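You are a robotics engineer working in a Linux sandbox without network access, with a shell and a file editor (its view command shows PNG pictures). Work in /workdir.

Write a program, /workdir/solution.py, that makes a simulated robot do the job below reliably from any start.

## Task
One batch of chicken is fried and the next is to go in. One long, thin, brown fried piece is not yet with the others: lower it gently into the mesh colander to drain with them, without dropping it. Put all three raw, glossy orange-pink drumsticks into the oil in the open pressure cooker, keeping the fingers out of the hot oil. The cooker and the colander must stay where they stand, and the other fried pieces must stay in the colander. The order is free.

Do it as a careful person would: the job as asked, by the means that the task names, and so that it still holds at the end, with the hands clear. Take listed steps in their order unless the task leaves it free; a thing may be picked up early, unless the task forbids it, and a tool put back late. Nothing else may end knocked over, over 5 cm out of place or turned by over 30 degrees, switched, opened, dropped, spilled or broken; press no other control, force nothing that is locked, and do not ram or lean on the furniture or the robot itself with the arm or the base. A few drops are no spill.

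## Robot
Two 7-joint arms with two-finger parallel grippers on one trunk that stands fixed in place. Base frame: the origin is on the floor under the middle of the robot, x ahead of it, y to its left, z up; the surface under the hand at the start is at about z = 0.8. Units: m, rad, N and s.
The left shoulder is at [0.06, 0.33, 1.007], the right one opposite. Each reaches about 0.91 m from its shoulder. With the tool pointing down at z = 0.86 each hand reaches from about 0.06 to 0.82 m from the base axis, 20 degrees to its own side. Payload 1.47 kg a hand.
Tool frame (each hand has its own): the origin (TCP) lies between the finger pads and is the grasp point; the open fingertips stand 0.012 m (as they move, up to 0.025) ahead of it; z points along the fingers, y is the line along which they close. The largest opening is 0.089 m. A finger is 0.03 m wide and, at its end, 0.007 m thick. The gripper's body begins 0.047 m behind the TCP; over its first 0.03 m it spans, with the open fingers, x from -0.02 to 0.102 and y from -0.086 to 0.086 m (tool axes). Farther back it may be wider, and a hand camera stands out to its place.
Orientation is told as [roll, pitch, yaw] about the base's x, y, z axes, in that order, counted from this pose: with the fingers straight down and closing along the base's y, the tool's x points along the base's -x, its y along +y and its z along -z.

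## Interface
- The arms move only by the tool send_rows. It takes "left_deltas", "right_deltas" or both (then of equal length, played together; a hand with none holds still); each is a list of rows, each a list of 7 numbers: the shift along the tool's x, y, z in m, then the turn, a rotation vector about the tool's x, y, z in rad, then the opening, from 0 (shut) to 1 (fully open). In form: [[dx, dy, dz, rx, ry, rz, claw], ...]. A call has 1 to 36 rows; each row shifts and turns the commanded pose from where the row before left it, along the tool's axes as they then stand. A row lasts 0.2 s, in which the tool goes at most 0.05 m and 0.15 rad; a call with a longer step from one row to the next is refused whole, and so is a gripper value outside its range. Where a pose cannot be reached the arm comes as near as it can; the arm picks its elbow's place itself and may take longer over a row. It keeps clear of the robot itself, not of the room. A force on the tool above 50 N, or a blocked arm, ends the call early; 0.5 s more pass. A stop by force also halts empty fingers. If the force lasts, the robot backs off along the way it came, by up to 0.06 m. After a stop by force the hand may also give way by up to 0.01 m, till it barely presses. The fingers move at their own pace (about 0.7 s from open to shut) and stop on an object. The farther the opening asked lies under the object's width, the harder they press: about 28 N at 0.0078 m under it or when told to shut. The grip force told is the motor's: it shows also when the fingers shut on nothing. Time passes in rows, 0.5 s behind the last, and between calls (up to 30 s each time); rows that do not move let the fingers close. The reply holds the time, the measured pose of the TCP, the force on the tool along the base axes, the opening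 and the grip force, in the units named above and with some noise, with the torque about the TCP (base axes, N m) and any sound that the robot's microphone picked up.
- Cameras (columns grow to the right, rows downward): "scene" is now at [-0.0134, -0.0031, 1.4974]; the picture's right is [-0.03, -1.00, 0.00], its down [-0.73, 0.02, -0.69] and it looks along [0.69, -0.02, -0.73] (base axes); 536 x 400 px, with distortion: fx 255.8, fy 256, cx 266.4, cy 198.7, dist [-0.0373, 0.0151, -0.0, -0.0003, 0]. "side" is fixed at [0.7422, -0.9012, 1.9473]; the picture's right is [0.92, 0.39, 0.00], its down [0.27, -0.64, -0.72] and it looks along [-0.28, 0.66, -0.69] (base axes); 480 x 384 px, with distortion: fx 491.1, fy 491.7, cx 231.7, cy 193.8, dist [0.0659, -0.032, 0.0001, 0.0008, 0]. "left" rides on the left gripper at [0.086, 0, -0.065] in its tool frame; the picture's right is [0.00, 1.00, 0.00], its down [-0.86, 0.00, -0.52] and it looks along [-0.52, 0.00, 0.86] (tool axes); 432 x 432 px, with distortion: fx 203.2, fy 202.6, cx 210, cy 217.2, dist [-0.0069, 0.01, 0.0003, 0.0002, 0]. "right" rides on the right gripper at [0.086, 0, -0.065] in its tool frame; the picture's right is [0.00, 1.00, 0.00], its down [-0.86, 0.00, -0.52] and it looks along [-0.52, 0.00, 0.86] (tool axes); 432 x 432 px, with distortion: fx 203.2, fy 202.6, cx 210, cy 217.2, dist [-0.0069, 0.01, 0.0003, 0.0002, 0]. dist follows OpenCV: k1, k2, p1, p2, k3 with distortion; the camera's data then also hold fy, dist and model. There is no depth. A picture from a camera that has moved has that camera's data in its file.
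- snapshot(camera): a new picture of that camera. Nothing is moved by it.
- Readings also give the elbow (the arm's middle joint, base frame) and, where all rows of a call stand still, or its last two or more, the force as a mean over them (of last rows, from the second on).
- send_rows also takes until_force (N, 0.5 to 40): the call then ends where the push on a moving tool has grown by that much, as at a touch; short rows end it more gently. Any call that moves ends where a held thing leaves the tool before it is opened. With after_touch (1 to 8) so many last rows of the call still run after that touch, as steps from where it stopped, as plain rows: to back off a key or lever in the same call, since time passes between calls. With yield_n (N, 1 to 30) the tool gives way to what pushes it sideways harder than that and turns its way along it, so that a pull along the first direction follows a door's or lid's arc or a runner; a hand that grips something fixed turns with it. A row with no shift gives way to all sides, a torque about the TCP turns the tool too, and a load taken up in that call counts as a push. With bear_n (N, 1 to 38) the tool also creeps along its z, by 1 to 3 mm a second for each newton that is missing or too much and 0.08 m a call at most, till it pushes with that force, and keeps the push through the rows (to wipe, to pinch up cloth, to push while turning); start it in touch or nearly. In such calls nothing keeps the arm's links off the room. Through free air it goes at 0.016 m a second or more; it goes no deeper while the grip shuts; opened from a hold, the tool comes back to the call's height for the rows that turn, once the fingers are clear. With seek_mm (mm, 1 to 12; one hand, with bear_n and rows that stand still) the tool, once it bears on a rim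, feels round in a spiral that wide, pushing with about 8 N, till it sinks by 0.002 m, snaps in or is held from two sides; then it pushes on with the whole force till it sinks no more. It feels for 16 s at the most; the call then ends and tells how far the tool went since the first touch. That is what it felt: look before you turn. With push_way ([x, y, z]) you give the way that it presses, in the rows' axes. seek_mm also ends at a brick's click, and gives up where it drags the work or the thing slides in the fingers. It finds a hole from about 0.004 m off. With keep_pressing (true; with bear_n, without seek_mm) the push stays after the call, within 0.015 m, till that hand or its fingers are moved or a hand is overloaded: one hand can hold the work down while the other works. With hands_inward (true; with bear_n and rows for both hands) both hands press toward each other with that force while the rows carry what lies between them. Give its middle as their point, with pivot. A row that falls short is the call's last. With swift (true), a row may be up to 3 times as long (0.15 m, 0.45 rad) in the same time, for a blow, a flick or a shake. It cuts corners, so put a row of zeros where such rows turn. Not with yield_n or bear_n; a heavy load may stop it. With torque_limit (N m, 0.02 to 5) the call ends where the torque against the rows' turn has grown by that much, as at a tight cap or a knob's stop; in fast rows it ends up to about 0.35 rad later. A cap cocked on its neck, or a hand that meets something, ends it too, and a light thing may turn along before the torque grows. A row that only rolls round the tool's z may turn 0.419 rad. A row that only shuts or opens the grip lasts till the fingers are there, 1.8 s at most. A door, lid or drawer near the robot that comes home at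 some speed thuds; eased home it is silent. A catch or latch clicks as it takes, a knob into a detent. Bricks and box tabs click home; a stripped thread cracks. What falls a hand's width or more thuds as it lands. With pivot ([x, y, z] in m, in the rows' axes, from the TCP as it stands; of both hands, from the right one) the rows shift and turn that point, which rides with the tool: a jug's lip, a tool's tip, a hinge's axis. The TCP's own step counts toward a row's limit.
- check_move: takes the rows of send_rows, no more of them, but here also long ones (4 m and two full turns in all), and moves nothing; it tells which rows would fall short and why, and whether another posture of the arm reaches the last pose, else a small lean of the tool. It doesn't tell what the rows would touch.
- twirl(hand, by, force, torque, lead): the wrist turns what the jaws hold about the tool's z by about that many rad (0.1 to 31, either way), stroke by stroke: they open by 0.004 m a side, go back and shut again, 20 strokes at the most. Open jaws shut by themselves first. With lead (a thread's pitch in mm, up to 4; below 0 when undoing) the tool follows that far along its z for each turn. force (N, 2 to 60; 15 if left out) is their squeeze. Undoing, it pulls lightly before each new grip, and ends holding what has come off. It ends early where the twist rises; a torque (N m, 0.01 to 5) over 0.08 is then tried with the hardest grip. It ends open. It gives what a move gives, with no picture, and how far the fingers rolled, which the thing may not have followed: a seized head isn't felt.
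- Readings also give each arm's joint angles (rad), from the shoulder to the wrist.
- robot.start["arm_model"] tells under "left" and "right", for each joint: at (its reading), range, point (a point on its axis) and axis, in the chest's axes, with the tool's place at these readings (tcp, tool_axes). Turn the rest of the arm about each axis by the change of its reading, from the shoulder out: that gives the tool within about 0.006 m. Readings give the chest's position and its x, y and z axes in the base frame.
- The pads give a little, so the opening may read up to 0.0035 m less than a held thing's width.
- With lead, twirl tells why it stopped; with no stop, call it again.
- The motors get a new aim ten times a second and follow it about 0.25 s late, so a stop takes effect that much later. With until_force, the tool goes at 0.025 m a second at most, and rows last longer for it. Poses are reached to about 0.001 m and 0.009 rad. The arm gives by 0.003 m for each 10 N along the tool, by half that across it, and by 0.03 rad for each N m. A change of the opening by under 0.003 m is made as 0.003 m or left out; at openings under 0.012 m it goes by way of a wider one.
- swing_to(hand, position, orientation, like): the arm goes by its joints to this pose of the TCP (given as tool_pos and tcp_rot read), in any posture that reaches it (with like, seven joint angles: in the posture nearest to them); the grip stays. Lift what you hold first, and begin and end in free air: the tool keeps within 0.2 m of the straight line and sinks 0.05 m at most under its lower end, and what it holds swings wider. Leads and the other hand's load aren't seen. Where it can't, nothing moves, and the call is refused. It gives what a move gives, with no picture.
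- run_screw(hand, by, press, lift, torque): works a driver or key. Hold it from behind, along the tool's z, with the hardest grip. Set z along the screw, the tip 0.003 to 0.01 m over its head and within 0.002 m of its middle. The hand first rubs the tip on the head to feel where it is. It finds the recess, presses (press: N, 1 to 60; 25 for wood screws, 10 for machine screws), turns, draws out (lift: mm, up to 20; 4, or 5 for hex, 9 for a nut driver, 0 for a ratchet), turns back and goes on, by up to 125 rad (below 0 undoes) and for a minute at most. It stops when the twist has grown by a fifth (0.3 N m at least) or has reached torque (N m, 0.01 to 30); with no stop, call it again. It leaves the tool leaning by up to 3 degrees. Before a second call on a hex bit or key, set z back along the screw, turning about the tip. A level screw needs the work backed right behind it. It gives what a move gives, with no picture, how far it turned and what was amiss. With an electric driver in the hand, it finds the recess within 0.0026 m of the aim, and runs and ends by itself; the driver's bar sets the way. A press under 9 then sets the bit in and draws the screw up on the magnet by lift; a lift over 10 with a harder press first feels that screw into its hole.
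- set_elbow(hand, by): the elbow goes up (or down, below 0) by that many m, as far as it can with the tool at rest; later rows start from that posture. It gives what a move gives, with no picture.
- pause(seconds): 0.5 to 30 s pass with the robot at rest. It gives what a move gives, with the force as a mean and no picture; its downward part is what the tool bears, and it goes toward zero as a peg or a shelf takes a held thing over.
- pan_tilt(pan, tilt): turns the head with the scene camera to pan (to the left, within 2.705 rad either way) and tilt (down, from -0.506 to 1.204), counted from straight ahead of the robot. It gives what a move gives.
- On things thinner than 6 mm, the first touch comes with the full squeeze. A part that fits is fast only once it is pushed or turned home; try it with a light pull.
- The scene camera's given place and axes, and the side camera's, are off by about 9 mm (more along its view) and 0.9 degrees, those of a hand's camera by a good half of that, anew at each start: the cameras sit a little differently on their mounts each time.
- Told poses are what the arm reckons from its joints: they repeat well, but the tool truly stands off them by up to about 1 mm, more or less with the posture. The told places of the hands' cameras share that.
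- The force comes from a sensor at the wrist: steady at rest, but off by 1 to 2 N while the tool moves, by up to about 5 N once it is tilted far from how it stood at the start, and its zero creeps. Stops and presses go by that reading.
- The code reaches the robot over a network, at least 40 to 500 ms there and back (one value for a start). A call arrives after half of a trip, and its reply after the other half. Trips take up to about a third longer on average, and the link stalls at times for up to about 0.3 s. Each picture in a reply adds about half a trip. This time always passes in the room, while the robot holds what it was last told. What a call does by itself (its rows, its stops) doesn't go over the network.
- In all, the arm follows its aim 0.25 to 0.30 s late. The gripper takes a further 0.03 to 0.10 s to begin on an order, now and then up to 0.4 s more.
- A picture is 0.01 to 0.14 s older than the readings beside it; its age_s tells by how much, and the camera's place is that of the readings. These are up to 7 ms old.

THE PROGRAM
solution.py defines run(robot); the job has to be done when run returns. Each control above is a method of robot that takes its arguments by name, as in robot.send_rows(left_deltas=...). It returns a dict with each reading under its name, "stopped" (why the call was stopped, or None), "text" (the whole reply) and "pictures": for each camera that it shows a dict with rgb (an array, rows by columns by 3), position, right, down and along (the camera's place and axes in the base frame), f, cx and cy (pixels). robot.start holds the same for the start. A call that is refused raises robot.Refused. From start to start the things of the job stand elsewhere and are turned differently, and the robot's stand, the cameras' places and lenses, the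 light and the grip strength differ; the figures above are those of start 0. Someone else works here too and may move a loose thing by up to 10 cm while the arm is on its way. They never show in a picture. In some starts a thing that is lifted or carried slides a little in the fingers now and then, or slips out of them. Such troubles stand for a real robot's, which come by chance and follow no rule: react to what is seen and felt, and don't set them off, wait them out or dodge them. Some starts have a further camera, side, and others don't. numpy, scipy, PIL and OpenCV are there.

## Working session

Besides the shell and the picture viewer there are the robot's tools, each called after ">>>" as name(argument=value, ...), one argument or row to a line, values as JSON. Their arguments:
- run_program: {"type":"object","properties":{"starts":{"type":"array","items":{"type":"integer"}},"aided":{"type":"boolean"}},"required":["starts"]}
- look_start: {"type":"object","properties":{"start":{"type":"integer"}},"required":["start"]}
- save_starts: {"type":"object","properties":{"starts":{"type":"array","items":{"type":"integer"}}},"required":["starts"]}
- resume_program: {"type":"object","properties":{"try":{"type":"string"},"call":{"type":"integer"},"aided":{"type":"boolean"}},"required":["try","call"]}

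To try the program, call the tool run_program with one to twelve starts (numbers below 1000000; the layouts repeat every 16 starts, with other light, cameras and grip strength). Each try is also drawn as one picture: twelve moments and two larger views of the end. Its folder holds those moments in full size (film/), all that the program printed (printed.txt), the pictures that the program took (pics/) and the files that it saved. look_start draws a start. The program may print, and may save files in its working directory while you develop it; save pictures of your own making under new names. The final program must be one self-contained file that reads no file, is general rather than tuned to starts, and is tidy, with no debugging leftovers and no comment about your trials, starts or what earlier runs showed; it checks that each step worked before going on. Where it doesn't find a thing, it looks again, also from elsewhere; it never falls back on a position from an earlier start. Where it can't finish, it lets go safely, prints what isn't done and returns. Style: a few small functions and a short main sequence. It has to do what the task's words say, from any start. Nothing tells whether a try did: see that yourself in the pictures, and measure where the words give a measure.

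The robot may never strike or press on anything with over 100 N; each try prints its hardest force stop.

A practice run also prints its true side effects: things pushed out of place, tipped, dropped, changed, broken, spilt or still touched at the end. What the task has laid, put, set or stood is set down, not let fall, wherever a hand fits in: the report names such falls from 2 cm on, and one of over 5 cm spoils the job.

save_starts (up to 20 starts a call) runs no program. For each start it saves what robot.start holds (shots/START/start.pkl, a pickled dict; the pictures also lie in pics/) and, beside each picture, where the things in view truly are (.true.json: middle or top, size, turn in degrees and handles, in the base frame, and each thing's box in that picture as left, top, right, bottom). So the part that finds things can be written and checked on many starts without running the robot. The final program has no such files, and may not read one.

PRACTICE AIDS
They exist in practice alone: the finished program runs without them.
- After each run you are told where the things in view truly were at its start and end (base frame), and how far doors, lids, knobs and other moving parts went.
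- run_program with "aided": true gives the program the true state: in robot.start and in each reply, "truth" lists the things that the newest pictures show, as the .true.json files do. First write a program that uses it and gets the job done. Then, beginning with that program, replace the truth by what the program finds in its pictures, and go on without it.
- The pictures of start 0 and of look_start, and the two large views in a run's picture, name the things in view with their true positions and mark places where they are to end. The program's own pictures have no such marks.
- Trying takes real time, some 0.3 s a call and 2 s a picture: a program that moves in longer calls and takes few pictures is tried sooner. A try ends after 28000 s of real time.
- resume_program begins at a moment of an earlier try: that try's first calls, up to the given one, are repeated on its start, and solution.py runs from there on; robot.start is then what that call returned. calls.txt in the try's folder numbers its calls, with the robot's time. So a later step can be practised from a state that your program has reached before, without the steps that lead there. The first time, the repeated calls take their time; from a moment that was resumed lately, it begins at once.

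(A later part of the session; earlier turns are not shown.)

>>> run_program(
  starts=[4000,4001,4002,4003,4004,4005,4006,4007],
  aided=true,
)

```text
start 4000: the program ran to its end; ended at 383 s after 220 calls; force stops 0; side effects: marinated drumstick was let fall 2 cm into its place; marinated drumstick was let fall 2 cm into its place; marinated drumstick was let fall 2 cm into its place; picture: runs/028_start4000/film.png
truly, at the start (base frame, m): long fried chicken piece middle [0.351, -0.329, 0.819], turned -90.0 degrees; colander top [0.609, 0.048, 0.916], turned -90.0 degrees; marinated drumstick middle [0.399, -0.093, 0.822], turned -21.0 degrees; marinated drumstick middle [0.27, 0.251, 0.82], turned 49.0 degrees; marinated drumstick middle [0.4, 0.108, 0.82], turned -56.0 degrees; fried thigh middle [0.594, 0.105, 0.943], turned -90.0 degrees; fried drumstick middle [0.565, 0.038, 0.936], turned -90.0 degrees; mesh colander middle [0.609, 0.048, 0.945], turned -90.0 degrees; small fried chicken piece middle [0.642, 0.123, 0.944], turned -89.0 degrees; left burner knob middle [0.525, 0.2, 0.858], turned to -0.0 degrees (shut 0.0, open 170.0); fried drumstick middle [0.631, 0.047, 0.938], turned -90.0 degrees; pressure cooker middle [0.664, 0.353, 0.993], turned -83.0 degrees; fried thigh middle [0.615, -0.011, 0.938], turned -90.0 degrees; small fried chicken piece middle [0.665, 0.076, 0.935], turned -90.0 degrees
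truly, at the end (base frame, m): long fried chicken piece middle [0.621, 0.049, 0.976], turned 104.0 degrees; colander top [0.609, 0.048, 0.916], turned -90.0 degrees; marinated drumstick middle [0.666, 0.299, 0.957], turned 0.0 degrees; cooker top [0.672, 0.29, 0.935], turned -83.0 degrees; marinated drumstick middle [0.702, 0.348, 0.955], turned -1.0 degrees; marinated drumstick middle [0.688, 0.238, 0.955], turned -9.0 degrees; egg bowl middle [0.565, -0.51, 0.835], turned -90.0 degrees; steel plate middle [0.35, -0.334, 0.811], turned -90.0 degrees; pressure cooker middle [0.664, 0.353, 0.993], turned -83.0 degrees; raw chicken plate middle [0.535, 0.585, 0.809], turned -90.0 degrees
truly, parts that move: left burner knob turns from 0 (shut) to 170 (open) degrees: -0 at the start, -0 to -0 on the way, -0 at the end; right burner knob turns from 0 (shut) to 170 (open) degrees: -0 at the start, -0 to -0 on the way, -0 at the end; middle burner knob turns from 0 (shut) to 170 (open) degrees: -0 at the start, -0 to -0 on the way, -0 at the end
Starting afresh: the held thing left the tool
Starting afresh: the fingers met something on their way down
All drumsticks are in the oil.
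The fried piece is in the colander.

start 4001: the program ran to its end; ended at 382 s after 194 calls; force stops 0; side effects: marinated drumstick was let fall 3 cm into its place; picture: runs/028_start4001/film.png
truly, at the start (base frame, m): long fried chicken piece middle [0.351, -0.264, 0.819], turned -90.0 degrees; colander top [0.609, 0.048, 0.916], turned -90.0 degrees; marinated drumstick middle [0.253, 0.324, 0.822], turned -38.0 degrees; cooker top [0.672, 0.29, 0.935], turned -83.0 degrees; marinated drumstick middle [0.412, 0.106, 0.82], turned -130.0 degrees; marinated drumstick middle [0.357, -0.051, 0.82], turned 157.0 degrees
truly, at the end (base frame, m): long fried chicken piece middle [0.619, 0.049, 0.976], turned 102.0 degrees; colander top [0.609, 0.048, 0.916], turned -90.0 degrees; marinated drumstick middle [0.69, 0.348, 0.957], turned 4.0 degrees; cooker top [0.672, 0.29, 0.935], turned -83.0 degrees; marinated drumstick middle [0.674, 0.285, 0.95], turned -3.0 degrees; marinated drumstick middle [0.695, 0.242, 0.955], turned 4.0 degrees; egg bowl middle [0.565, -0.51, 0.835], turned -90.0 degrees; raw chicken plate middle [0.535, 0.585, 0.809], turned -90.0 degrees; pressure cooker middle [0.664, 0.353, 0.993], turned -83.0 degrees; skimmer middle [0.33, 0.723, 0.802], turned -90.0 degrees
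truly, parts that move: right burner knob turns from 0 (shut) to 170 (open) degrees: -0 at the start, -0 to -0 on the way, -0 at the end; middle burner knob turns from 0 (shut) to 170 (open) degrees: -0 at the start, -0 to -0 on the way, -0 at the end; left burner knob turns from 0 (shut) to 170 (open) degrees: -0 at the start, -0 to -0 on the way, -0 at the end; left pan cupboard door turns from 0 (shut) to 108 (open) degrees: 0 at the start, 0 to 0 on the way, 0 at the end
Starting afresh: the fingers met something on their way down
Starting afresh: the held thing left the tool
Starting afresh: the held thing left the tool
All drumsticks are in the oil.
The fried piece is in the colander.

start 4002: the program ran to its end; ended at 698 s after 326 calls; force stops 0; side effects: raw is still touched; marinated drumstick was let fall 2 cm into its place; marinated drumstick was let fall 3 cm into its place; picture: runs/028_start4002/film.png
truly, at the start (base frame, m): long fried chicken piece middle [0.351, -0.311, 0.819], turned -90.0 degrees; colander top [0.609, -0.052, 0.916], turned -90.0 degrees; marinated drumstick middle [0.381, 0.352, 0.822], turned -106.0 degrees; cooker top [0.672, 0.19, 0.935], turned -83.0 degrees; marinated drumstick middle [0.299, 0.079, 0.82], turned -112.0 degrees; marinated drumstick middle [0.323, -0.062, 0.82], turned 173.0 degrees; pressure cooker middle [0.664, 0.253, 0.993], turned -83.0 degrees; fried thigh middle [0.594, 0.005, 0.943], turned -90.0 degrees; left burner knob middle [0.525, 0.1, 0.858], turned to -0.0 degrees (shut 0.0, open 170.0); fried drumstick middle [0.565, -0.062, 0.936], turned -90.0 degrees; small fried chicken piece middle [0.642, 0.023, 0.944], turned -89.0 degrees; pan support middle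 [0.65, 0.189, 0.912], turned -87.0 degrees
truly, at the end (base frame, m): long fried chicken piece middle [0.621, -0.045, 0.976], turned 105.0 degrees; colander top [0.609, -0.052, 0.916], turned -90.0 degrees; marinated drumstick middle [0.69, 0.133, 0.957], turned -6.0 degrees; cooker top [0.672, 0.19, 0.935], turned -83.0 degrees; marinated drumstick middle [0.701, 0.248, 0.955], turned -1.0 degrees; marinated drumstick middle [0.135, 0.118, 0.755], turned 55.0 degrees; skimmer middle [0.33, 0.623, 0.802], turned -90.0 degrees; raw chicken plate middle [0.535, 0.485, 0.809], turned -90.0 degrees; egg bowl middle [0.565, -0.61, 0.835], turned -90.0 degrees; steel plate middle [0.35, -0.316, 0.811], turned -90.0 degrees; right burner knob middle [0.511, -0.293, 0.858], turned to -0.0 degrees (shut 0.0, open 170.0); pan support middle [0.632, -0.339, 0.912], turned -94.0 degrees; serving plate middle [0.545, 0.672, 0.812], turned -90.0 degrees
truly, parts that move: left burner knob turns from 0 (shut) to 170 (open) degrees: -0 at the start, -0 to -0 on the way, -0 at the end; middle burner knob turns from 0 (shut) to 170 (open) degrees: -0 at the start, -0 to -0 on the way, -0 at the end; right burner knob turns from 0 (shut) to 170 (open) degrees: -0 at the start, -0 to -0 on the way, -0 at the end; left pan cupboard door turns from 0 (shut) to 108 (open) degrees: 0 at the start, 0 to 0 on the way, 0 at the end
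Starting afresh: the fingers met something on their way down
Starting afresh: the held thing left the tool
Starting afresh: the held thing left the tool
Starting afresh: the drumstick has swung down in the fingers
Starting afresh: the drumstick has swung down in the fingers
Starting afresh: the drumstick has swung down in the fingers
Not done: not all drumsticks were seen in the oil.
The fried piece is in the colander.

start 4003: the program ran to its end; ended at 365 s after 213 calls; force stops 0; side effects: marinated drumstick was let fall 3 cm into its place; picture: runs/028_start4003/film.png
truly, at the start (base frame, m): long fried chicken piece middle [0.351, -0.158, 0.819], turned -90.0 degrees; colander top [0.609, -0.052, 0.916], turned -90.0 degrees; marinated drumstick middle [0.426, 0.198, 0.822], turned -1.0 degrees; cooker top [0.672, 0.19, 0.935], turned -83.0 degrees; marinated drumstick middle [0.308, 0.315, 0.82], turned -129.0 degrees; marinated drumstick middle [0.262, 0.126, 0.82], turned -179.0 degrees; fried drumstick middle [0.565, -0.062, 0.936], turned -90.0 degrees; mesh colander middle [0.609, -0.052, 0.945], turned -90.0 degrees; fried thigh middle [0.594, 0.005, 0.943], turned -90.0 degrees; fried thigh middle [0.615, -0.111, 0.938], turned -90.0 degrees; fried drumstick middle [0.631, -0.053, 0.938], turned -90.0 degrees; small fried chicken piece middle [0.642, 0.023, 0.944], turned -89.0 degrees; small fried chicken piece middle [0.665, -0.024, 0.935], turned -90.0 degrees; middle burner knob middle [0.517, -0.13, 0.858], turned to -0.0 degrees (shut 0.0, open 170.0); left burner knob middle [0.525, 0.1, 0.858], turned to -0.0 degrees (shut 0.0, open 170.0); pressure cooker middle [0.664, 0.253, 0.993], turned -83.0 degrees
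truly, at the end (base frame, m): long fried chicken piece middle [0.621, -0.051, 0.976], turned 109.0 degrees; colander top [0.609, -0.052, 0.916], turned -90.0 degrees; marinated drumstick middle [0.683, 0.191, 0.952], turned 3.0 degrees; cooker top [0.672, 0.19, 0.935], turned -83.0 degrees; marinated drumstick middle [0.704, 0.136, 0.955], turned 8.0 degrees; marinated drumstick middle [0.701, 0.255, 0.955], turned -6.0 degrees; skimmer middle [0.33, 0.623, 0.802], turned -90.0 degrees; raw chicken plate middle [0.535, 0.485, 0.809], turned -90.0 degrees; egg bowl middle [0.565, -0.61, 0.835], turned -90.0 degrees; right burner knob middle [0.511, -0.293, 0.858], turned to -0.0 degrees (shut 0.0, open 170.0); pan support middle [0.632, -0.339, 0.912], turned -94.0 degrees
truly, parts that move: middle burner knob turns from 0 (shut) to 170 (open) degrees: -0 at the start, -0 to -0 on the way, -0 at the end; left burner knob turns from 0 (shut) to 170 (open) degrees: -0 at the start, -0 to -0 on the way, -0 at the end; right burner knob turns from 0 (shut) to 170 (open) degrees: -0 at the start, -0 to -0 on the way, -0 at the end; right pan cupboard door turns from 0 (shut) to 108 (open) degrees: 0 at the start, 0 to 0 on the way, 0 at the end; left pan cupboard door turns from 0 (shut) to 108 (open) degrees: 0 at the start, 0 to 0 on the way, 0 at the end
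Starting afresh: the held thing left the tool
Starting afresh: the fingers met something on their way down
Starting afresh: the held thing left the tool
All drumsticks are in the oil.
The fried piece is in the colander.

start 4004: the program ran to its end; ended at 350 s after 179 calls; force stops 0; side effects: something was spilt; marinated drumstick was let fall 2 cm into its place; marinated drumstick was let fall 2 cm into its place; picture: runs/028_start4004/film.png
truly, at the start (base frame, m): long fried chicken piece middle [0.351, -0.336, 0.819], turned -90.0 degrees; colander top [0.609, -0.002, 0.916], turned -90.0 degrees; marinated drumstick middle [0.341, 0.094, 0.822], turned 38.0 degrees; cooker top [0.672, 0.24, 0.935], turned -83.0 degrees; marinated drumstick middle [0.271, 0.309, 0.82], turned -87.0 degrees; marinated drumstick middle [0.307, -0.046, 0.82], turned 147.0 degrees; fried drumstick middle [0.565, -0.012, 0.936], turned -90.0 degrees
truly, at the end (base frame, m): long fried chicken piece middle [0.621, 0.003, 0.976], turned 108.0 degrees; colander top [0.609, -0.002, 0.916], turned -90.0 degrees; marinated drumstick middle [0.665, 0.252, 0.957], turned 5.0 degrees; cooker top [0.672, 0.24, 0.935], turned -83.0 degrees; marinated drumstick middle [0.691, 0.306, 0.955], turned 2.0 degrees; marinated drumstick middle [0.701, 0.197, 0.955], turned 2.0 degrees; steel plate middle [0.35, -0.341, 0.811], turned -90.0 degrees; egg bowl middle [0.565, -0.56, 0.835], turned -90.0 degrees; raw chicken plate middle [0.535, 0.535, 0.809], turned -90.0 degrees; skimmer middle [0.33, 0.673, 0.802], turned -90.0 degrees
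truly, parts that move: right burner knob turns from 0 (shut) to 170 (open) degrees: -0 at the start, -0 to -0 on the way, -0 at the end; middle burner knob turns from 0 (shut) to 170 (open) degrees: -0 at the start, -0 to -0 on the way, -0 at the end; left burner knob turns from 0 (shut) to 170 (open) degrees: -0 at the start, -0 to -0 on the way, -0 at the end; left pan cupboard door turns from 0 (shut) to 108 (open) degrees: 0 at the start, 0 to 0 on the way, 0 at the end
Starting afresh: the held thing left the tool
Starting afresh: the fingers did not close on the piece as planned
All drumsticks are in the oil.
The fried piece is in the colander.

start 4005: the program ran to its end; ended at 448 s after 233 calls; force stops 0; side effects: marinated drumstick was let fall 3 cm into its place; picture: runs/028_start4005/film.png
truly, at the start (base frame, m): long fried chicken piece middle [0.351, -0.051, 0.819], turned -90.0 degrees; colander top [0.609, 0.048, 0.916], turned -90.0 degrees; marinated drumstick middle [0.399, 0.421, 0.822], turned -66.0 degrees; marinated drumstick middle [0.238, 0.379, 0.82], turned -152.0 degrees; marinated drumstick middle [0.334, 0.245, 0.82], turned -23.0 degrees; fried drumstick middle [0.565, 0.038, 0.936], turned -90.0 degrees; mesh colander middle [0.609, 0.048, 0.945], turned -90.0 degrees; fried thigh middle [0.594, 0.105, 0.943], turned -90.0 degrees; fried thigh middle [0.615, -0.011, 0.938], turned -90.0 degrees; middle burner knob middle [0.517, -0.03, 0.858], turned to -0.0 degrees (shut 0.0, open 170.0); steel plate middle [0.35, -0.056, 0.811], turned -90.0 degrees; fried drumstick middle [0.631, 0.047, 0.938], turned -90.0 degrees
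truly, at the end (base frame, m): long fried chicken piece middle [0.622, 0.05, 0.976], turned 108.0 degrees; colander top [0.609, 0.048, 0.916], turned -90.0 degrees; marinated drumstick middle [0.701, 0.237, 0.957], turned 3.0 degrees; cooker top [0.672, 0.29, 0.935], turned -83.0 degrees; marinated drumstick middle [0.667, 0.299, 0.955], turned 11.0 degrees; marinated drumstick middle [0.696, 0.355, 0.955], turned -3.0 degrees; egg bowl middle [0.565, -0.51, 0.835], turned -90.0 degrees; pressure cooker middle [0.664, 0.353, 0.993], turned -83.0 degrees; raw chicken plate middle [0.535, 0.585, 0.809], turned -90.0 degrees
truly, parts that move: middle burner knob turns from 0 (shut) to 170 (open) degrees: -0 at the start, -0 to -0 on the way, -0 at the end; right burner knob turns from 0 (shut) to 170 (open) degrees: -0 at the start, -0 to -0 on the way, -0 at the end; left burner knob turns from 0 (shut) to 170 (open) degrees: -0 at the start, -0 to -0 on the way, -0 at the end; left pan cupboard door turns from 0 (shut) to 108 (open) degrees: 0 at the start, 0 to 0 on the way, 0 at the end
Starting afresh: the held thing left the tool
Starting afresh: the held thing left the tool
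Starting afresh: the fingers met something on their way down
All drumsticks are in the oil.
The fried piece is in the colander.

start 4006: the program ran to its end; ended at 378 s after 233 calls; force stops 0; side effects: none; picture: runs/028_start4006/film.png
truly, at the start (base frame, m): long fried chicken piece middle [0.351, -0.184, 0.819], turned -90.0 degrees; colander top [0.609, -0.052, 0.916], turned -90.0 degrees; marinated drumstick middle [0.428, 0.313, 0.822], turned -84.0 degrees; marinated drumstick middle [0.261, 0.3, 0.82], turned 32.0 degrees; marinated drumstick middle [0.351, 0.09, 0.82], turned -62.0 degrees
truly, at the end (base frame, m): long fried chicken piece middle [0.621, -0.048, 0.976], turned 109.0 degrees; colander top [0.609, -0.052, 0.916], turned -90.0 degrees; marinated drumstick middle [0.685, 0.208, 0.951], turned 5.0 degrees; cooker top [0.672, 0.19, 0.935], turned -83.0 degrees; marinated drumstick middle [0.704, 0.248, 0.955], turned -5.0 degrees; marinated drumstick middle [0.688, 0.142, 0.955], turned -11.0 degrees; skimmer middle [0.33, 0.623, 0.802], turned -90.0 degrees; raw chicken plate middle [0.535, 0.485, 0.809], turned -90.0 degrees; egg bowl middle [0.565, -0.61, 0.835], turned -90.0 degrees; right burner knob middle [0.511, -0.293, 0.858], turned to -0.0 degrees (shut 0.0, open 170.0); pan support middle [0.632, -0.339, 0.912], turned -94.0 degrees; serving plate middle [0.545, 0.672, 0.812], turned -90.0 degrees
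truly, parts that move: middle burner knob turns from 0 (shut) to 170 (open) degrees: -0 at the start, -0 to -0 on the way, -0 at the end; right burner knob turns from 0 (shut) to 170 (open) degrees: -0 at the start, -0 to -0 on the way, -0 at the end; left burner knob turns from 0 (shut) to 170 (open) degrees: -0 at the start, -0 to -0 on the way, -0 at the end; left pan cupboard door turns from 0 (shut) to 108 (open) degrees: 0 at the start, 0 to 0 on the way, 0 at the end
Starting afresh: the held thing left the tool
Starting afresh: the held thing left the tool
All drumsticks are in the oil.
The fried piece is in the colander.

start 4007: the program ran to its end; ended at 345 s after 219 calls; force stops 0; side effects: marinated drumstick was let fall 2 cm into its place; marinated drumstick was let fall 2 cm into its place; marinated drumstick was let fall 3 cm into its place; picture: runs/028_start4007/film.png
truly, at the start (base frame, m): long fried chicken piece middle [0.351, -0.099, 0.819], turned -90.0 degrees; colander top [0.609, -0.052, 0.916], turned -90.0 degrees; marinated drumstick middle [0.421, 0.313, 0.822], turned -105.0 degrees; cooker top [0.672, 0.19, 0.935], turned -83.0 degrees; marinated drumstick middle [0.287, 0.321, 0.82], turned 29.0 degrees; marinated drumstick middle [0.387, 0.158, 0.82], turned 96.0 degrees; fried drumstick middle [0.565, -0.062, 0.936], turned -90.0 degrees; fried thigh middle [0.594, 0.005, 0.943], turned -90.0 degrees; mesh colander middle [0.609, -0.052, 0.945], turned -90.0 degrees; fried thigh middle [0.615, -0.111, 0.938], turned -90.0 degrees; middle burner knob middle [0.517, -0.13, 0.858], turned to -0.0 degrees (shut 0.0, open 170.0); steel plate middle [0.35, -0.104, 0.811], turned -90.0 degrees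; fried drumstick middle [0.631, -0.053, 0.938], turned -90.0 degrees
truly, at the end (base frame, m): long fried chicken piece middle [0.62, -0.049, 0.976], turned 107.0 degrees; colander top [0.609, -0.052, 0.916], turned -90.0 degrees; marinated drumstick middle [0.668, 0.193, 0.957], turned -5.0 degrees; cooker top [0.672, 0.19, 0.935], turned -83.0 degrees; marinated drumstick middle [0.698, 0.131, 0.95], turned 3.0 degrees; marinated drumstick middle [0.693, 0.256, 0.955], turned -10.0 degrees; skimmer middle [0.33, 0.623, 0.802], turned -90.0 degrees; raw chicken plate middle [0.535, 0.485, 0.809], turned -90.0 degrees; egg bowl middle [0.565, -0.61, 0.835], turned -90.0 degrees; right burner knob middle [0.511, -0.293, 0.858], turned to -0.0 degrees (shut 0.0, open 170.0); pan support middle [0.632, -0.339, 0.912], turned -94.0 degrees; serving plate middle [0.545, 0.672, 0.812], turned -90.0 degrees
truly, parts that move: middle burner knob turns from 0 (shut) to 170 (open) degrees: -0 at the start, -0 to -0 on the way, -0 at the end; right burner knob turns from 0 (shut) to 170 (open) degrees: -0 at the start, -0 to -0 on the way, -0 at the end; left burner knob turns from 0 (shut) to 170 (open) degrees: -0 at the start, -0 to -0 on the way, -0 at the end; left pan cupboard door turns from 0 (shut) to 108 (open) degrees: 0 at the start, 0 to 0 on the way, 0 at the end
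Starting afresh: the fingers met something on their way down
Starting afresh: the held thing left the tool
Starting afresh: the held thing left the tool
All drumsticks are in the oil.
The fried piece is in the colander.
```

```bash
cd /workdir; grep -E ">>>|MISHAP|find_pieces|best_grip|truth|sticks|count_fry|lay_down| uf " runs/028_start4002/log.txt | sed -E 's/j7 [-0-9.]+//; s/stopped in row.*/STOP/' | cut -c1-190 | sed -n '1,95p'
```

```text
[2 4s]   truth long[ 0.351 -0.311  0.819]@-90 mari[0.381 0.352 0.822]@-106 mari[0.299 0.079 0.82 ]@-112 mari[ 0.323 -0.062  0.82 ]@173
[4 8s]   truth long[ 0.351 -0.311  0.819]@-90 mari[0.381 0.352 0.822]@-106 mari[0.299 0.079 0.82 ]@-112 mari[ 0.323 -0.062  0.82 ]@173
[6 13s]   truth long[ 0.351 -0.311  0.819]@-90 mari[0.381 0.352 0.822]@-106 mari[0.299 0.079 0.82 ]@-112 mari[ 0.323 -0.062  0.82 ]@173
[9 21s]   truth long[ 0.351 -0.311  0.819]@-90 mari[0.381 0.352 0.822]@-106 mari[0.299 0.079 0.82 ]@-112 mari[ 0.323 -0.062  0.82 ]@173
[11 26s]   truth long[ 0.351 -0.311  0.819]@-90 mari[0.381 0.352 0.822]@-106 mari[0.299 0.079 0.82 ]@-112 mari[ 0.323 -0.062  0.82 ]@173
[13 30s]   truth long[ 0.351 -0.311  0.819]@-90 mari[0.381 0.352 0.822]@-106 mari[0.299 0.079 0.82 ]@-112 mari[ 0.323 -0.062  0.82 ]@173
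[15 34s]   truth long[ 0.351 -0.311  0.819]@-90 mari[0.381 0.352 0.822]@-106 mari[0.299 0.079 0.82 ]@-112 mari[ 0.323 -0.062  0.82 ]@173
[17 36s]   truth long[ 0.351 -0.311  0.819]@-90 mari[0.381 0.352 0.822]@-106 mari[0.299 0.079 0.82 ]@-112 mari[ 0.323 -0.062  0.82 ]@173
[19 41s]   truth long[ 0.351 -0.311  0.819]@-90 mari[0.381 0.352 0.822]@-106 mari[0.299 0.079 0.82 ]@-112 mari[ 0.323 -0.062  0.82 ]@173
[19 41s] find_pieces -> [raw[ 0.327 -0.052]@167, raw[0.3   0.085]@-113, raw[0.379 0.354]@-105] 
[22 41s] best_grip -> G(raw[0.3   0.085]@-113 hold0.039 [ 0.285  0.049  0.826 -1.97   0.    -0.   ]) 
[24 48s]   truth long[ 0.351 -0.311  0.819]@-90 mari[0.381 0.352 0.822]@-106 mari[0.299 0.079 0.82 ]@-112 mari[ 0.323 -0.062  0.82 ]@173
[24 48s] find_pieces -> [raw[ 0.323 -0.056]@170, raw[0.297 0.08 ]@-114] 
[25 48s] best_grip -> G(raw[0.297 0.08 ]@-114 hold0.039 [ 0.281  0.044  0.826 -1.983  0.    -0.   ]) 
[25 48s] >>> SHIFT [0.023 0.024]
[27 53s]   l 12 uf [0.304 0.068 0.851] [ 0.   -0.    1.16] gap 0.0489 0.1 F [ 0.2  0.5 -0.3]  STOP
[27 53s] take MISHAP the fingers met something on their way down
[30 60s]   truth long[ 0.351 -0.311  0.819]@-90 mari[0.381 0.352 0.822]@-106 mari[0.3   0.079 0.82 ]@-112 mari[ 0.323 -0.062  0.82 ]@173
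[30 60s] find_pieces -> [raw[ 0.327 -0.052]@167, raw[0.301 0.086]@-113, raw[0.379 0.354]@-105] 
[33 60s] best_grip -> G(raw[0.301 0.086]@-113 hold0.039 [ 0.286  0.05   0.826 -1.967  0.    -0.   ]) 
[35 67s]   truth long[ 0.351 -0.311  0.819]@-90 mari[0.381 0.352 0.822]@-106 mari[0.3   0.079 0.82 ]@-112 mari[ 0.323 -0.062  0.82 ]@173
[35 67s] find_pieces -> [raw[ 0.323 -0.056]@169, raw[0.298 0.079]@-113] 
[36 67s] best_grip -> G(raw[0.298 0.079]@-113 hold0.039 [ 0.282  0.044  0.826 -1.978  0.    -0.   ]) 
[38 73s]   l 12 uf [0.282 0.043 0.827] [ 0.   -0.    1.17] gap 0.0489 0.0 F [0.3 0.4 0. ]   
[49 90s] >>> DROP 2 [ 0.282  0.044  0.95  -1.976  0.005 -0.002]
[50 92s] take MISHAP the held thing left the tool
[52 97s]   truth long[ 0.351 -0.311  0.819]@-90 mari[0.381 0.352 0.822]@-106 mari[0.299 0.079 0.82 ]@-112 mari[ 0.323 -0.062  0.82 ]@173
[52 97s] find_pieces -> [raw[ 0.326 -0.052]@167, raw[0.301 0.086]@-113, raw[0.378 0.353]@-104] 
[55 97s] best_grip -> G(raw[0.301 0.086]@-113 hold0.039 [ 0.286  0.05   0.826 -1.967  0.    -0.   ]) 
[57 104s]   truth long[ 0.351 -0.311  0.819]@-90 mari[0.381 0.352 0.822]@-106 mari[0.299 0.079 0.82 ]@-112 mari[ 0.323 -0.062  0.82 ]@173
[57 104s] find_pieces -> [raw[ 0.323 -0.056]@169, raw[0.297 0.08 ]@-114] 
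[58 104s] best_grip -> G(raw[0.297 0.08 ]@-114 hold0.039 [ 0.281  0.044  0.826 -1.987  0.    -0.   ]) 
[60 110s]   l 12 uf [0.282 0.045 0.826] [-0.    0.    1.15] gap 0.0489 0.0 F [ 0.4  0.5 -0.3]   
[71 127s] >>> DROP 4 [ 0.281  0.044  0.95  -1.988 -0.    -0.   ]
[72 128s] take MISHAP the held thing left the tool
[74 133s]   truth long[ 0.351 -0.311  0.819]@-90 mari[0.381 0.352 0.822]@-106 mari[0.295 0.061 0.82 ]@-113 mari[ 0.323 -0.062  0.82 ]@173
[74 133s] find_pieces -> [raw[ 0.327 -0.052]@167, raw[0.297 0.069]@-113, raw[0.379 0.354]@-104] 
[77 133s] best_grip -> G(raw[0.297 0.069]@-113 hold0.039 [ 0.281  0.033  0.826 -1.98   0.    -0.   ]) 
[79 140s]   truth long[ 0.351 -0.311  0.819]@-90 mari[0.381 0.352 0.822]@-106 mari[0.295 0.061 0.82 ]@-113 mari[ 0.323 -0.062  0.82 ]@173
[79 140s] find_pieces -> [raw[ 0.323 -0.057]@170, raw[0.293 0.062]@-114] 
[80 140s] best_grip -> G(raw[0.293 0.062]@-114 hold0.039 [ 0.277  0.026  0.826 -1.995  0.    -0.   ]) 
[82 146s]   l 12 uf [0.277 0.026 0.825] [0.   0.   1.15] gap 0.0477 0.1 F [0.3 0.3 0.3]   
[95 172s]   truth long[ 0.351 -0.311  0.819]@-90 mari[0.381 0.352 0.822]@-106 mari[0.58  0.192 1.171]@1 mari[ 0.323 -0.062  0.82 ]@173
[95 172s] sticks_out -> True 
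[97 182s]   l 30 uf [0.709 0.235 1.008] [-0.4   0.54  3.02] gap 0.0216 17.0 F [ 1.9 -0.9 -0.5]   
[102 193s]   truth long[ 0.351 -0.311  0.819]@-90 mari[0.381 0.352 0.822]@-106 mari[0.701 0.248 0.955]@-1 mari[ 0.323 -0.062  0.82 ]@173
[102 193s] count_frying -> 1 
[104 197s]   truth long[ 0.351 -0.311  0.819]@-90 mari[0.381 0.352 0.822]@-106 mari[0.701 0.248 0.955]@-1 mari[ 0.323 -0.062  0.82 ]@173
[104 197s] find_pieces -> [raw[ 0.326 -0.052]@167, raw[0.379 0.354]@-105] 
[106 197s] best_grip -> G(raw[ 0.326 -0.052]@167 hold0.039 [ 0.288 -0.043  0.826  2.92  -0.     0.   ]) 
[108 206s]   truth long[ 0.351 -0.311  0.819]@-90 mari[0.381 0.352 0.822]@-106 mari[0.701 0.248 0.955]@-1 mari[ 0.323 -0.062  0.82 ]@173
[108 206s] find_pieces -> [raw[ 0.322 -0.057]@170] 
[109 206s] best_grip -> G(raw[ 0.322 -0.057]@170 hold0.039 [ 0.284 -0.05   0.826  2.964 -0.     0.   ]) 
[111 212s]   l 12 uf [ 0.283 -0.05   0.825] [-0.    0.   -0.17] gap 0.0489 0.1 F [0.6 0.3 0.5]   
[125 239s]   truth long[ 0.351 -0.311  0.819]@-90 mari[0.381 0.352 0.822]@-106 mari[0.701 0.248 0.955]@-1 mari[0.584 0.2   1.159]@-6
[125 239s] sticks_out -> False 
[125 239s] into_cooker MISHAP the drumstick has swung down in the fingers
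[127 253s]   l 26 uf [ 0.291 -0.051  0.826] [ 0.    0.   -1.57] gap 0.0207 15.6 F [0.1 0.6 0.8]  STOP
[130 258s] lay_down -> None 
[132 262s]   truth long[ 0.351 -0.311  0.819]@-90 mari[0.381 0.352 0.822]@-106 mari[0.701 0.248 0.955]@-1 mari[ 0.282 -0.093  0.82 ]@86
[132 262s] find_pieces -> [raw[ 0.289 -0.087]@81, raw[0.378 0.354]@-105] 
[134 262s] best_grip -> G(raw[ 0.289 -0.087]@81 hold0.039 [ 0.295 -0.049  0.826  1.406  0.     0.   ]) 
[136 268s]   truth long[ 0.351 -0.311  0.819]@-90 mari[0.381 0.352 0.822]@-106 mari[0.701 0.248 0.955]@-1 mari[ 0.282 -0.093  0.82 ]@86
[136 268s] find_pieces -> [raw[ 0.286 -0.09 ]@83] 
[137 268s] best_grip -> G(raw[ 0.286 -0.09 ]@83 hold0.039 [ 0.291 -0.051  0.826  1.454  0.     0.   ]) 
[139 274s]   l 11 uf [ 0.291 -0.051  0.826] [ 0.   -0.01 -1.69] gap 0.0483 0.0 F [0.4 0.3 0.6]   
[152 297s]   truth long[ 0.351 -0.311  0.819]@-90 mari[0.381 0.352 0.822]@-106 mari[0.701 0.248 0.955]@-1 mari[0.613 0.198 1.135]@-58
[152 297s] sticks_out -> False 
[152 297s] into_cooker MISHAP the drumstick has swung down in the fingers
[154 307s]   l 27 uf [ 0.291 -0.053  0.908] [ 0.    0.   -1.57] gap 0.0195 12.9 F [ 0.   0.2 -0.8]  STOP
[155 313s]   l 24 uf [ 0.29  -0.014  0.835] [ 0.    0.   -1.57] gap 0.0201 15.0 F [ 0.1  0.2 -1. ]  STOP
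[158 318s] lay_down -> None 
[160 323s]   truth long[ 0.351 -0.311  0.819]@-90 mari[0.381 0.352 0.822]@-106 mari[0.701 0.248 0.955]@-1 mari[ 0.28  -0.055  0.82 ]@85
[160 323s] find_pieces -> [raw[ 0.286 -0.052]@79, raw[0.379 0.354]@-105] 
[162 323s] best_grip -> G(raw[ 0.286 -0.052]@79 hold0.039 [ 0.294 -0.013  0.826  1.375  0.     0.   ]) 
[164 329s]   truth long[ 0.351 -0.311  0.819]@-90 mari[0.381 0.352 0.822]@-106 mari[0.701 0.248 0.955]@-1 mari[ 0.28  -0.055  0.82 ]@85
[164 329s] find_pieces -> [raw[ 0.284 -0.052]@82] 
[165 329s] best_grip -> G(raw[ 0.284 -0.052]@82 hold0.039 [ 0.289 -0.014  0.826  1.425  0.     0.   ]) 
[167 335s]   l 12 uf [ 0.289 -0.013  0.826] [ 0.    0.   -1.72] gap 0.0483 0.0 F [-0.1  0.1 -0.2]   
[180 359s]   truth long[ 0.351 -0.311  0.819]@-90 mari[0.381 0.352 0.822]@-106 mari[0.701 0.248 0.955]@-1 mari[0.626 0.199 1.132]@-161
[180 359s] sticks_out -> False 
[180 359s] into_cooker MISHAP the drumstick has swung down in the fingers
[182 369s]   l 26 uf [ 0.29  -0.013  0.923] [-0.   -0.   -1.57] gap 0.0195 13.2 F [ 0.6  0.  -1.4]  STOP
[183 372s]   l 32 uf [0.29  0.004 0.917] [-0.   -0.   -1.57] gap 0.0195 13.4 F [ 0.1  0.2 -0.2]  STOP
[186 376s] lay_down -> None 
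[188 380s]   truth long[ 0.351 -0.311  0.819]@-90 mari[0.381 0.352 0.822]@-106 mari[0.701 0.248 0.955]@-1 mari[0.135 0.118 0.756]@56
[188 380s] find_pieces -> [raw[0.379 0.354]@-105] 
[189 380s] best_grip -> G(raw[0.379 0.354]@-105 hold0.039 [ 0.369  0.316  0.826 -1.825  0.    -0.   ]) 
[191 386s]   truth long[ 0.351 -0.311  0.819]@-90 mari[0.381 0.352 0.822]@-106 mari[0.701 0.248 0.955]@-1 mari[0.135 0.118 0.756]@56
[191 386s] find_pieces -> [raw[0.378 0.353]@-106] 
[192 386s] best_grip -> G(raw[0.378 0.353]@-106 hold0.039 [ 0.367  0.315  0.826 -1.857  0.    -0.   ]) 
[194 392s]   l 12 uf [0.367 0.316 0.826] [ 0.   -0.    1.28] gap 0.0483 0.1 F [ 0.6 -0.1  0. ]   
[207 416s]   truth long[ 0.351 -0.311  0.819]@-90 mari[0.579 0.194 1.172]@-1 mari[0.701 0.248 0.955]@-1 mari[0.135 0.118 0.756]@56
[207 416s] sticks_out -> True 
[209 428s]   l 30 uf [0.701 0.143 1.008] [0.4  0.53 3.1 ] gap 0.0213 16.4 F [ 1.3 -1.8 -0.1]   
```

```bash
cd /workdir; grep -E ">>>|MISHAP|best_grip|truth|sticks|count_fry|lay_down|cooker_slot| uf |sound|hear" runs/028_start4004/log.txt | sed -E 's/j7 [-0-9.]+//; s/stopped in row.*/STOP/' | cut -c1-190; ls runs/028_start4004
```

```text
[2 4s]   truth long[ 0.351 -0.336  0.819]@-90 mari[0.341 0.094 0.822]@38 mari[0.271 0.309 0.82 ]@-87 mari[ 0.307 -0.046  0.82 ]@147
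[4 7s]   truth long[ 0.351 -0.336  0.819]@-90 mari[0.341 0.094 0.822]@38 mari[0.271 0.309 0.82 ]@-87 mari[ 0.307 -0.046  0.82 ]@147
[6 11s]   truth long[ 0.351 -0.336  0.819]@-90 mari[0.341 0.094 0.822]@38 mari[0.271 0.309 0.82 ]@-87 mari[ 0.307 -0.046  0.82 ]@147
[9 19s]   truth long[ 0.351 -0.336  0.819]@-90 mari[0.341 0.094 0.822]@38 mari[0.271 0.309 0.82 ]@-87 mari[ 0.307 -0.046  0.82 ]@147
[11 23s]   truth long[ 0.351 -0.336  0.819]@-90 mari[0.341 0.094 0.822]@38 mari[0.271 0.309 0.82 ]@-87 mari[ 0.307 -0.046  0.82 ]@147
[13 27s]   truth long[ 0.351 -0.336  0.819]@-90 mari[0.341 0.094 0.822]@38 mari[0.271 0.309 0.82 ]@-87 mari[ 0.307 -0.046  0.82 ]@147
[15 31s]   truth long[ 0.351 -0.336  0.819]@-90 mari[0.341 0.094 0.822]@38 mari[0.271 0.309 0.82 ]@-87 mari[ 0.307 -0.046  0.82 ]@147
[17 32s]   truth long[ 0.351 -0.336  0.819]@-90 mari[0.341 0.094 0.822]@38 mari[0.271 0.309 0.82 ]@-87 mari[ 0.307 -0.046  0.82 ]@147
[19 36s]   truth long[ 0.351 -0.336  0.819]@-90 mari[0.341 0.094 0.822]@38 mari[0.271 0.309 0.82 ]@-87 mari[ 0.307 -0.046  0.82 ]@147
[22 36s] best_grip -> G(raw[0.27  0.307]@-85 hold0.039 [ 0.274  0.268  0.826 -1.482  0.     0.   ]) 
[24 41s]   truth long[ 0.351 -0.336  0.819]@-90 mari[0.341 0.094 0.822]@38 mari[0.271 0.309 0.82 ]@-87 mari[ 0.307 -0.046  0.82 ]@147
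[25 41s] best_grip -> G(raw[0.269 0.307]@-88 hold0.039 [ 0.271  0.268  0.826 -1.528  0.     0.   ]) 
[27 46s]   l 12 uf [0.271 0.268 0.826] [ 0.   -0.    1.61] gap 0.0488 0.1 F [ 0.  -0.3  0.1]   
[40 68s]   truth long[ 0.351 -0.336  0.819]@-90 mari[0.341 0.094 0.822]@38 mari[0.579 0.245 1.17 ]@2 mari[ 0.307 -0.046  0.82 ]@147
[40 68s] sticks_out -> True 
[40 68s] cooker_slot -> [0.035 0.042 1.006 0.    0.55  0.357] 
[42 78s]   l 30 uf [0.708 0.285 1.006] [-0.39  0.53  3.04] gap 0.0213 16.0 F [-0.3 -0.5 -0.7]   
[47 88s]   truth long[ 0.351 -0.336  0.819]@-90 mari[0.341 0.094 0.822]@38 mari[0.695 0.298 0.955]@-2 mari[ 0.307 -0.046  0.82 ]@147
[47 88s] count_frying -> 1 
[49 93s]   truth long[ 0.351 -0.336  0.819]@-90 mari[0.341 0.094 0.822]@38 mari[0.695 0.298 0.955]@-2 mari[ 0.307 -0.046  0.82 ]@147
[51 93s] best_grip -> G(raw[ 0.312 -0.038]@140 hold0.039 [ 0.283 -0.013  0.826  2.446 -0.     0.   ]) 
[53 101s]   truth long[ 0.351 -0.336  0.819]@-90 mari[0.341 0.094 0.822]@38 mari[0.695 0.298 0.955]@-2 mari[ 0.307 -0.046  0.82 ]@147
[54 101s] best_grip -> G(raw[ 0.307 -0.041]@144 hold0.039 [ 0.276 -0.018  0.826  2.511 -0.     0.   ]) 
[56 106s]   l 11 uf [ 0.276 -0.019  0.826] [ 0.    0.   -0.63] gap 0.0485 0.0 F [ 0.2 -0.3  0. ]   
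[67 120s] >>> DROP 3 [ 0.276 -0.017  0.95  -3.772 -0.003 -0.004]
[68 121s] take MISHAP the held thing left the tool
[70 129s]   truth long[ 0.351 -0.336  0.819]@-90 mari[0.341 0.094 0.822]@38 mari[0.695 0.298 0.955]@-2 mari[ 0.297 -0.047  0.82 ]@137
[72 129s] best_grip -> G(raw[ 0.303 -0.039]@130 hold0.039 [ 0.278 -0.01   0.826  2.465 -0.     0.   ]) 
[74 137s]   truth long[ 0.351 -0.336  0.819]@-90 mari[0.341 0.094 0.822]@38 mari[0.695 0.298 0.955]@-2 mari[ 0.297 -0.047  0.82 ]@137
[75 137s] best_grip -> G(raw[ 0.299 -0.044]@135 hold0.039 [ 0.271 -0.016  0.826  2.361 -0.     0.   ]) 
[75 137s] >>> SHIFT [ 0.034 -0.035]
[77 143s]   l 11 uf [ 0.305 -0.051  0.826] [-0.   -0.   -0.78] gap 0.0485 0.0 F [ 0.2 -0.3  0.3]   
[80 148s] take MISHAP the fingers did not close on the piece as planned
[83 157s]   truth long[ 0.351 -0.336  0.819]@-90 mari[0.341 0.094 0.822]@38 mari[0.695 0.298 0.955]@-2 mari[ 0.299 -0.046  0.82 ]@139
[85 157s] best_grip -> G(raw[ 0.304 -0.038]@131 hold0.039 [ 0.279 -0.009  0.826  2.483 -0.     0.   ]) 
[87 165s]   truth long[ 0.351 -0.336  0.819]@-90 mari[0.341 0.094 0.822]@38 mari[0.695 0.298 0.955]@-2 mari[ 0.299 -0.046  0.82 ]@139
[88 165s] best_grip -> G(raw[ 0.3   -0.042]@137 hold0.039 [ 0.271 -0.015  0.826  2.385 -0.     0.   ]) 
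[90 170s]   l 11 uf [ 0.272 -0.016  0.825] [-0.    0.   -0.75] gap 0.0485 0.0 F [ 0.  -0.2  0. ]   
[104 197s]   truth long[ 0.351 -0.336  0.819]@-90 mari[0.341 0.094 0.822]@38 mari[0.695 0.298 0.955]@-2 mari[0.579 0.251 1.17 ]@-3
[104 197s] sticks_out -> True 
[104 197s] cooker_slot -> [ 0.035 -0.042  1.006  0.     0.55  -0.357] 
[106 206s]   l 30 uf [0.708 0.202 1.007] [ 0.39  0.54 -3.04] gap 0.0208 15.5 F [ 0.2 -0.2 -1.5]   
[111 217s]   truth long[ 0.351 -0.336  0.819]@-90 mari[0.341 0.094 0.822]@38 mari[0.691 0.306 0.955]@2 mari[0.701 0.197 0.955]@2
[111 217s] count_frying -> 2 
[113 221s]   truth long[ 0.351 -0.336  0.819]@-90 mari[0.341 0.094 0.822]@38 mari[0.691 0.306 0.955]@2 mari[0.701 0.197 0.955]@2
[114 221s] best_grip -> G(raw[0.342 0.095]@37 hold0.039 [0.374 0.119 0.826 0.641 0.    0.   ]) 
[116 224s]   truth long[ 0.351 -0.336  0.819]@-90 mari[0.341 0.094 0.822]@38 mari[0.691 0.306 0.955]@2 mari[0.701 0.197 0.955]@2
[117 224s] best_grip -> G(raw[0.34  0.094]@37 hold0.039 [0.371 0.117 0.826 0.649 0.    0.   ]) 
[119 230s]   l 12 uf [0.371 0.117 0.826] [ 0.   -0.   -2.49] gap 0.048 0.0 F [0.1 0.3 0.4]   
[132 250s]   truth long[ 0.351 -0.336  0.819]@-90 mari[0.58  0.246 1.171]@-1 mari[0.691 0.306 0.955]@2 mari[0.701 0.197 0.955]@2
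[132 250s] sticks_out -> True 
[132 250s] cooker_slot -> [0.014 0.008 0.999 0.15  0.536 0.133] 
[134 260s]   l 32 uf [0.685 0.25  1.003] [-0.05  0.55 -3.01] gap 0.0213 15.6 F [-0.3 -0.1  0. ]  STOP
[139 270s]   truth long[ 0.351 -0.336  0.819]@-90 mari[0.665 0.252 0.957]@5 mari[0.691 0.306 0.955]@2 mari[0.701 0.197 0.955]@2
[139 270s] count_frying -> 3 
[142 278s]   truth long[ 0.351 -0.336  0.819]@-90 mari[0.665 0.252 0.957]@5 mari[0.691 0.306 0.955]@2 mari[0.701 0.197 0.955]@2
[143 278s] best_grip -> G(fried[ 0.356 -0.332]@67 hold0.0 [ 0.356 -0.332  0.831  1.177  0.     0.   ]) 
[145 282s]   truth long[ 0.351 -0.336  0.819]@-90 mari[0.665 0.252 0.957]@5 mari[0.691 0.306 0.955]@2 mari[0.701 0.197 0.955]@2
[146 282s] best_grip -> G(fried[ 0.354 -0.333]@67 hold0.0 [ 0.354 -0.333  0.831  1.169  0.     0.   ]) 
[148 287s]   r 12 uf [ 0.354 -0.332  0.831] [ 0.   -0.   -1.97] gap 0.0587 0.1 F [ 0.8 -0.1 -0.3]   
[161 309s]   truth long[0.613 0.005 1.094]@112 mari[0.665 0.252 0.957]@5 mari[0.691 0.306 0.955]@2 mari[0.701 0.197 0.955]@2
[164 316s]   r 18 uf [ 0.608 -0.001  1.014] [-0.22  0.    1.57] gap 0.0333 6.2 F [ 0.4 -0.4 -0.8]   
[165 320s]   r 36 uf [ 0.608 -0.001  0.995] [-0.22  0.    1.57] gap 0.0333 6.1 F [ 0.6 -0.3 -0.9]  STOP
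[170 329s]   truth long[0.621 0.003 0.976]@108 mari[0.665 0.252 0.957]@5 mari[0.691 0.306 0.955]@2 mari[0.701 0.197 0.955]@2
[172 332s]   truth long[0.621 0.003 0.976]@108 mari[0.665 0.252 0.957]@5 mari[0.691 0.306 0.955]@2 mari[0.701 0.197 0.955]@2
[174 336s]   truth long[0.621 0.003 0.976]@108 mari[0.665 0.252 0.957]@5 mari[0.691 0.306 0.955]@2 mari[0.701 0.197 0.955]@2
[176 341s]   truth long[0.621 0.003 0.976]@108 mari[0.665 0.252 0.957]@5 mari[0.691 0.306 0.955]@2 mari[0.701 0.197 0.955]@2
[178 345s]   truth long[0.621 0.003 0.976]@108 mari[0.665 0.252 0.957]@5 mari[0.691 0.306 0.955]@2 mari[0.701 0.197 0.955]@2
calls.txt
film
film.png
log.txt
pics
printed.txt
solution.py
```

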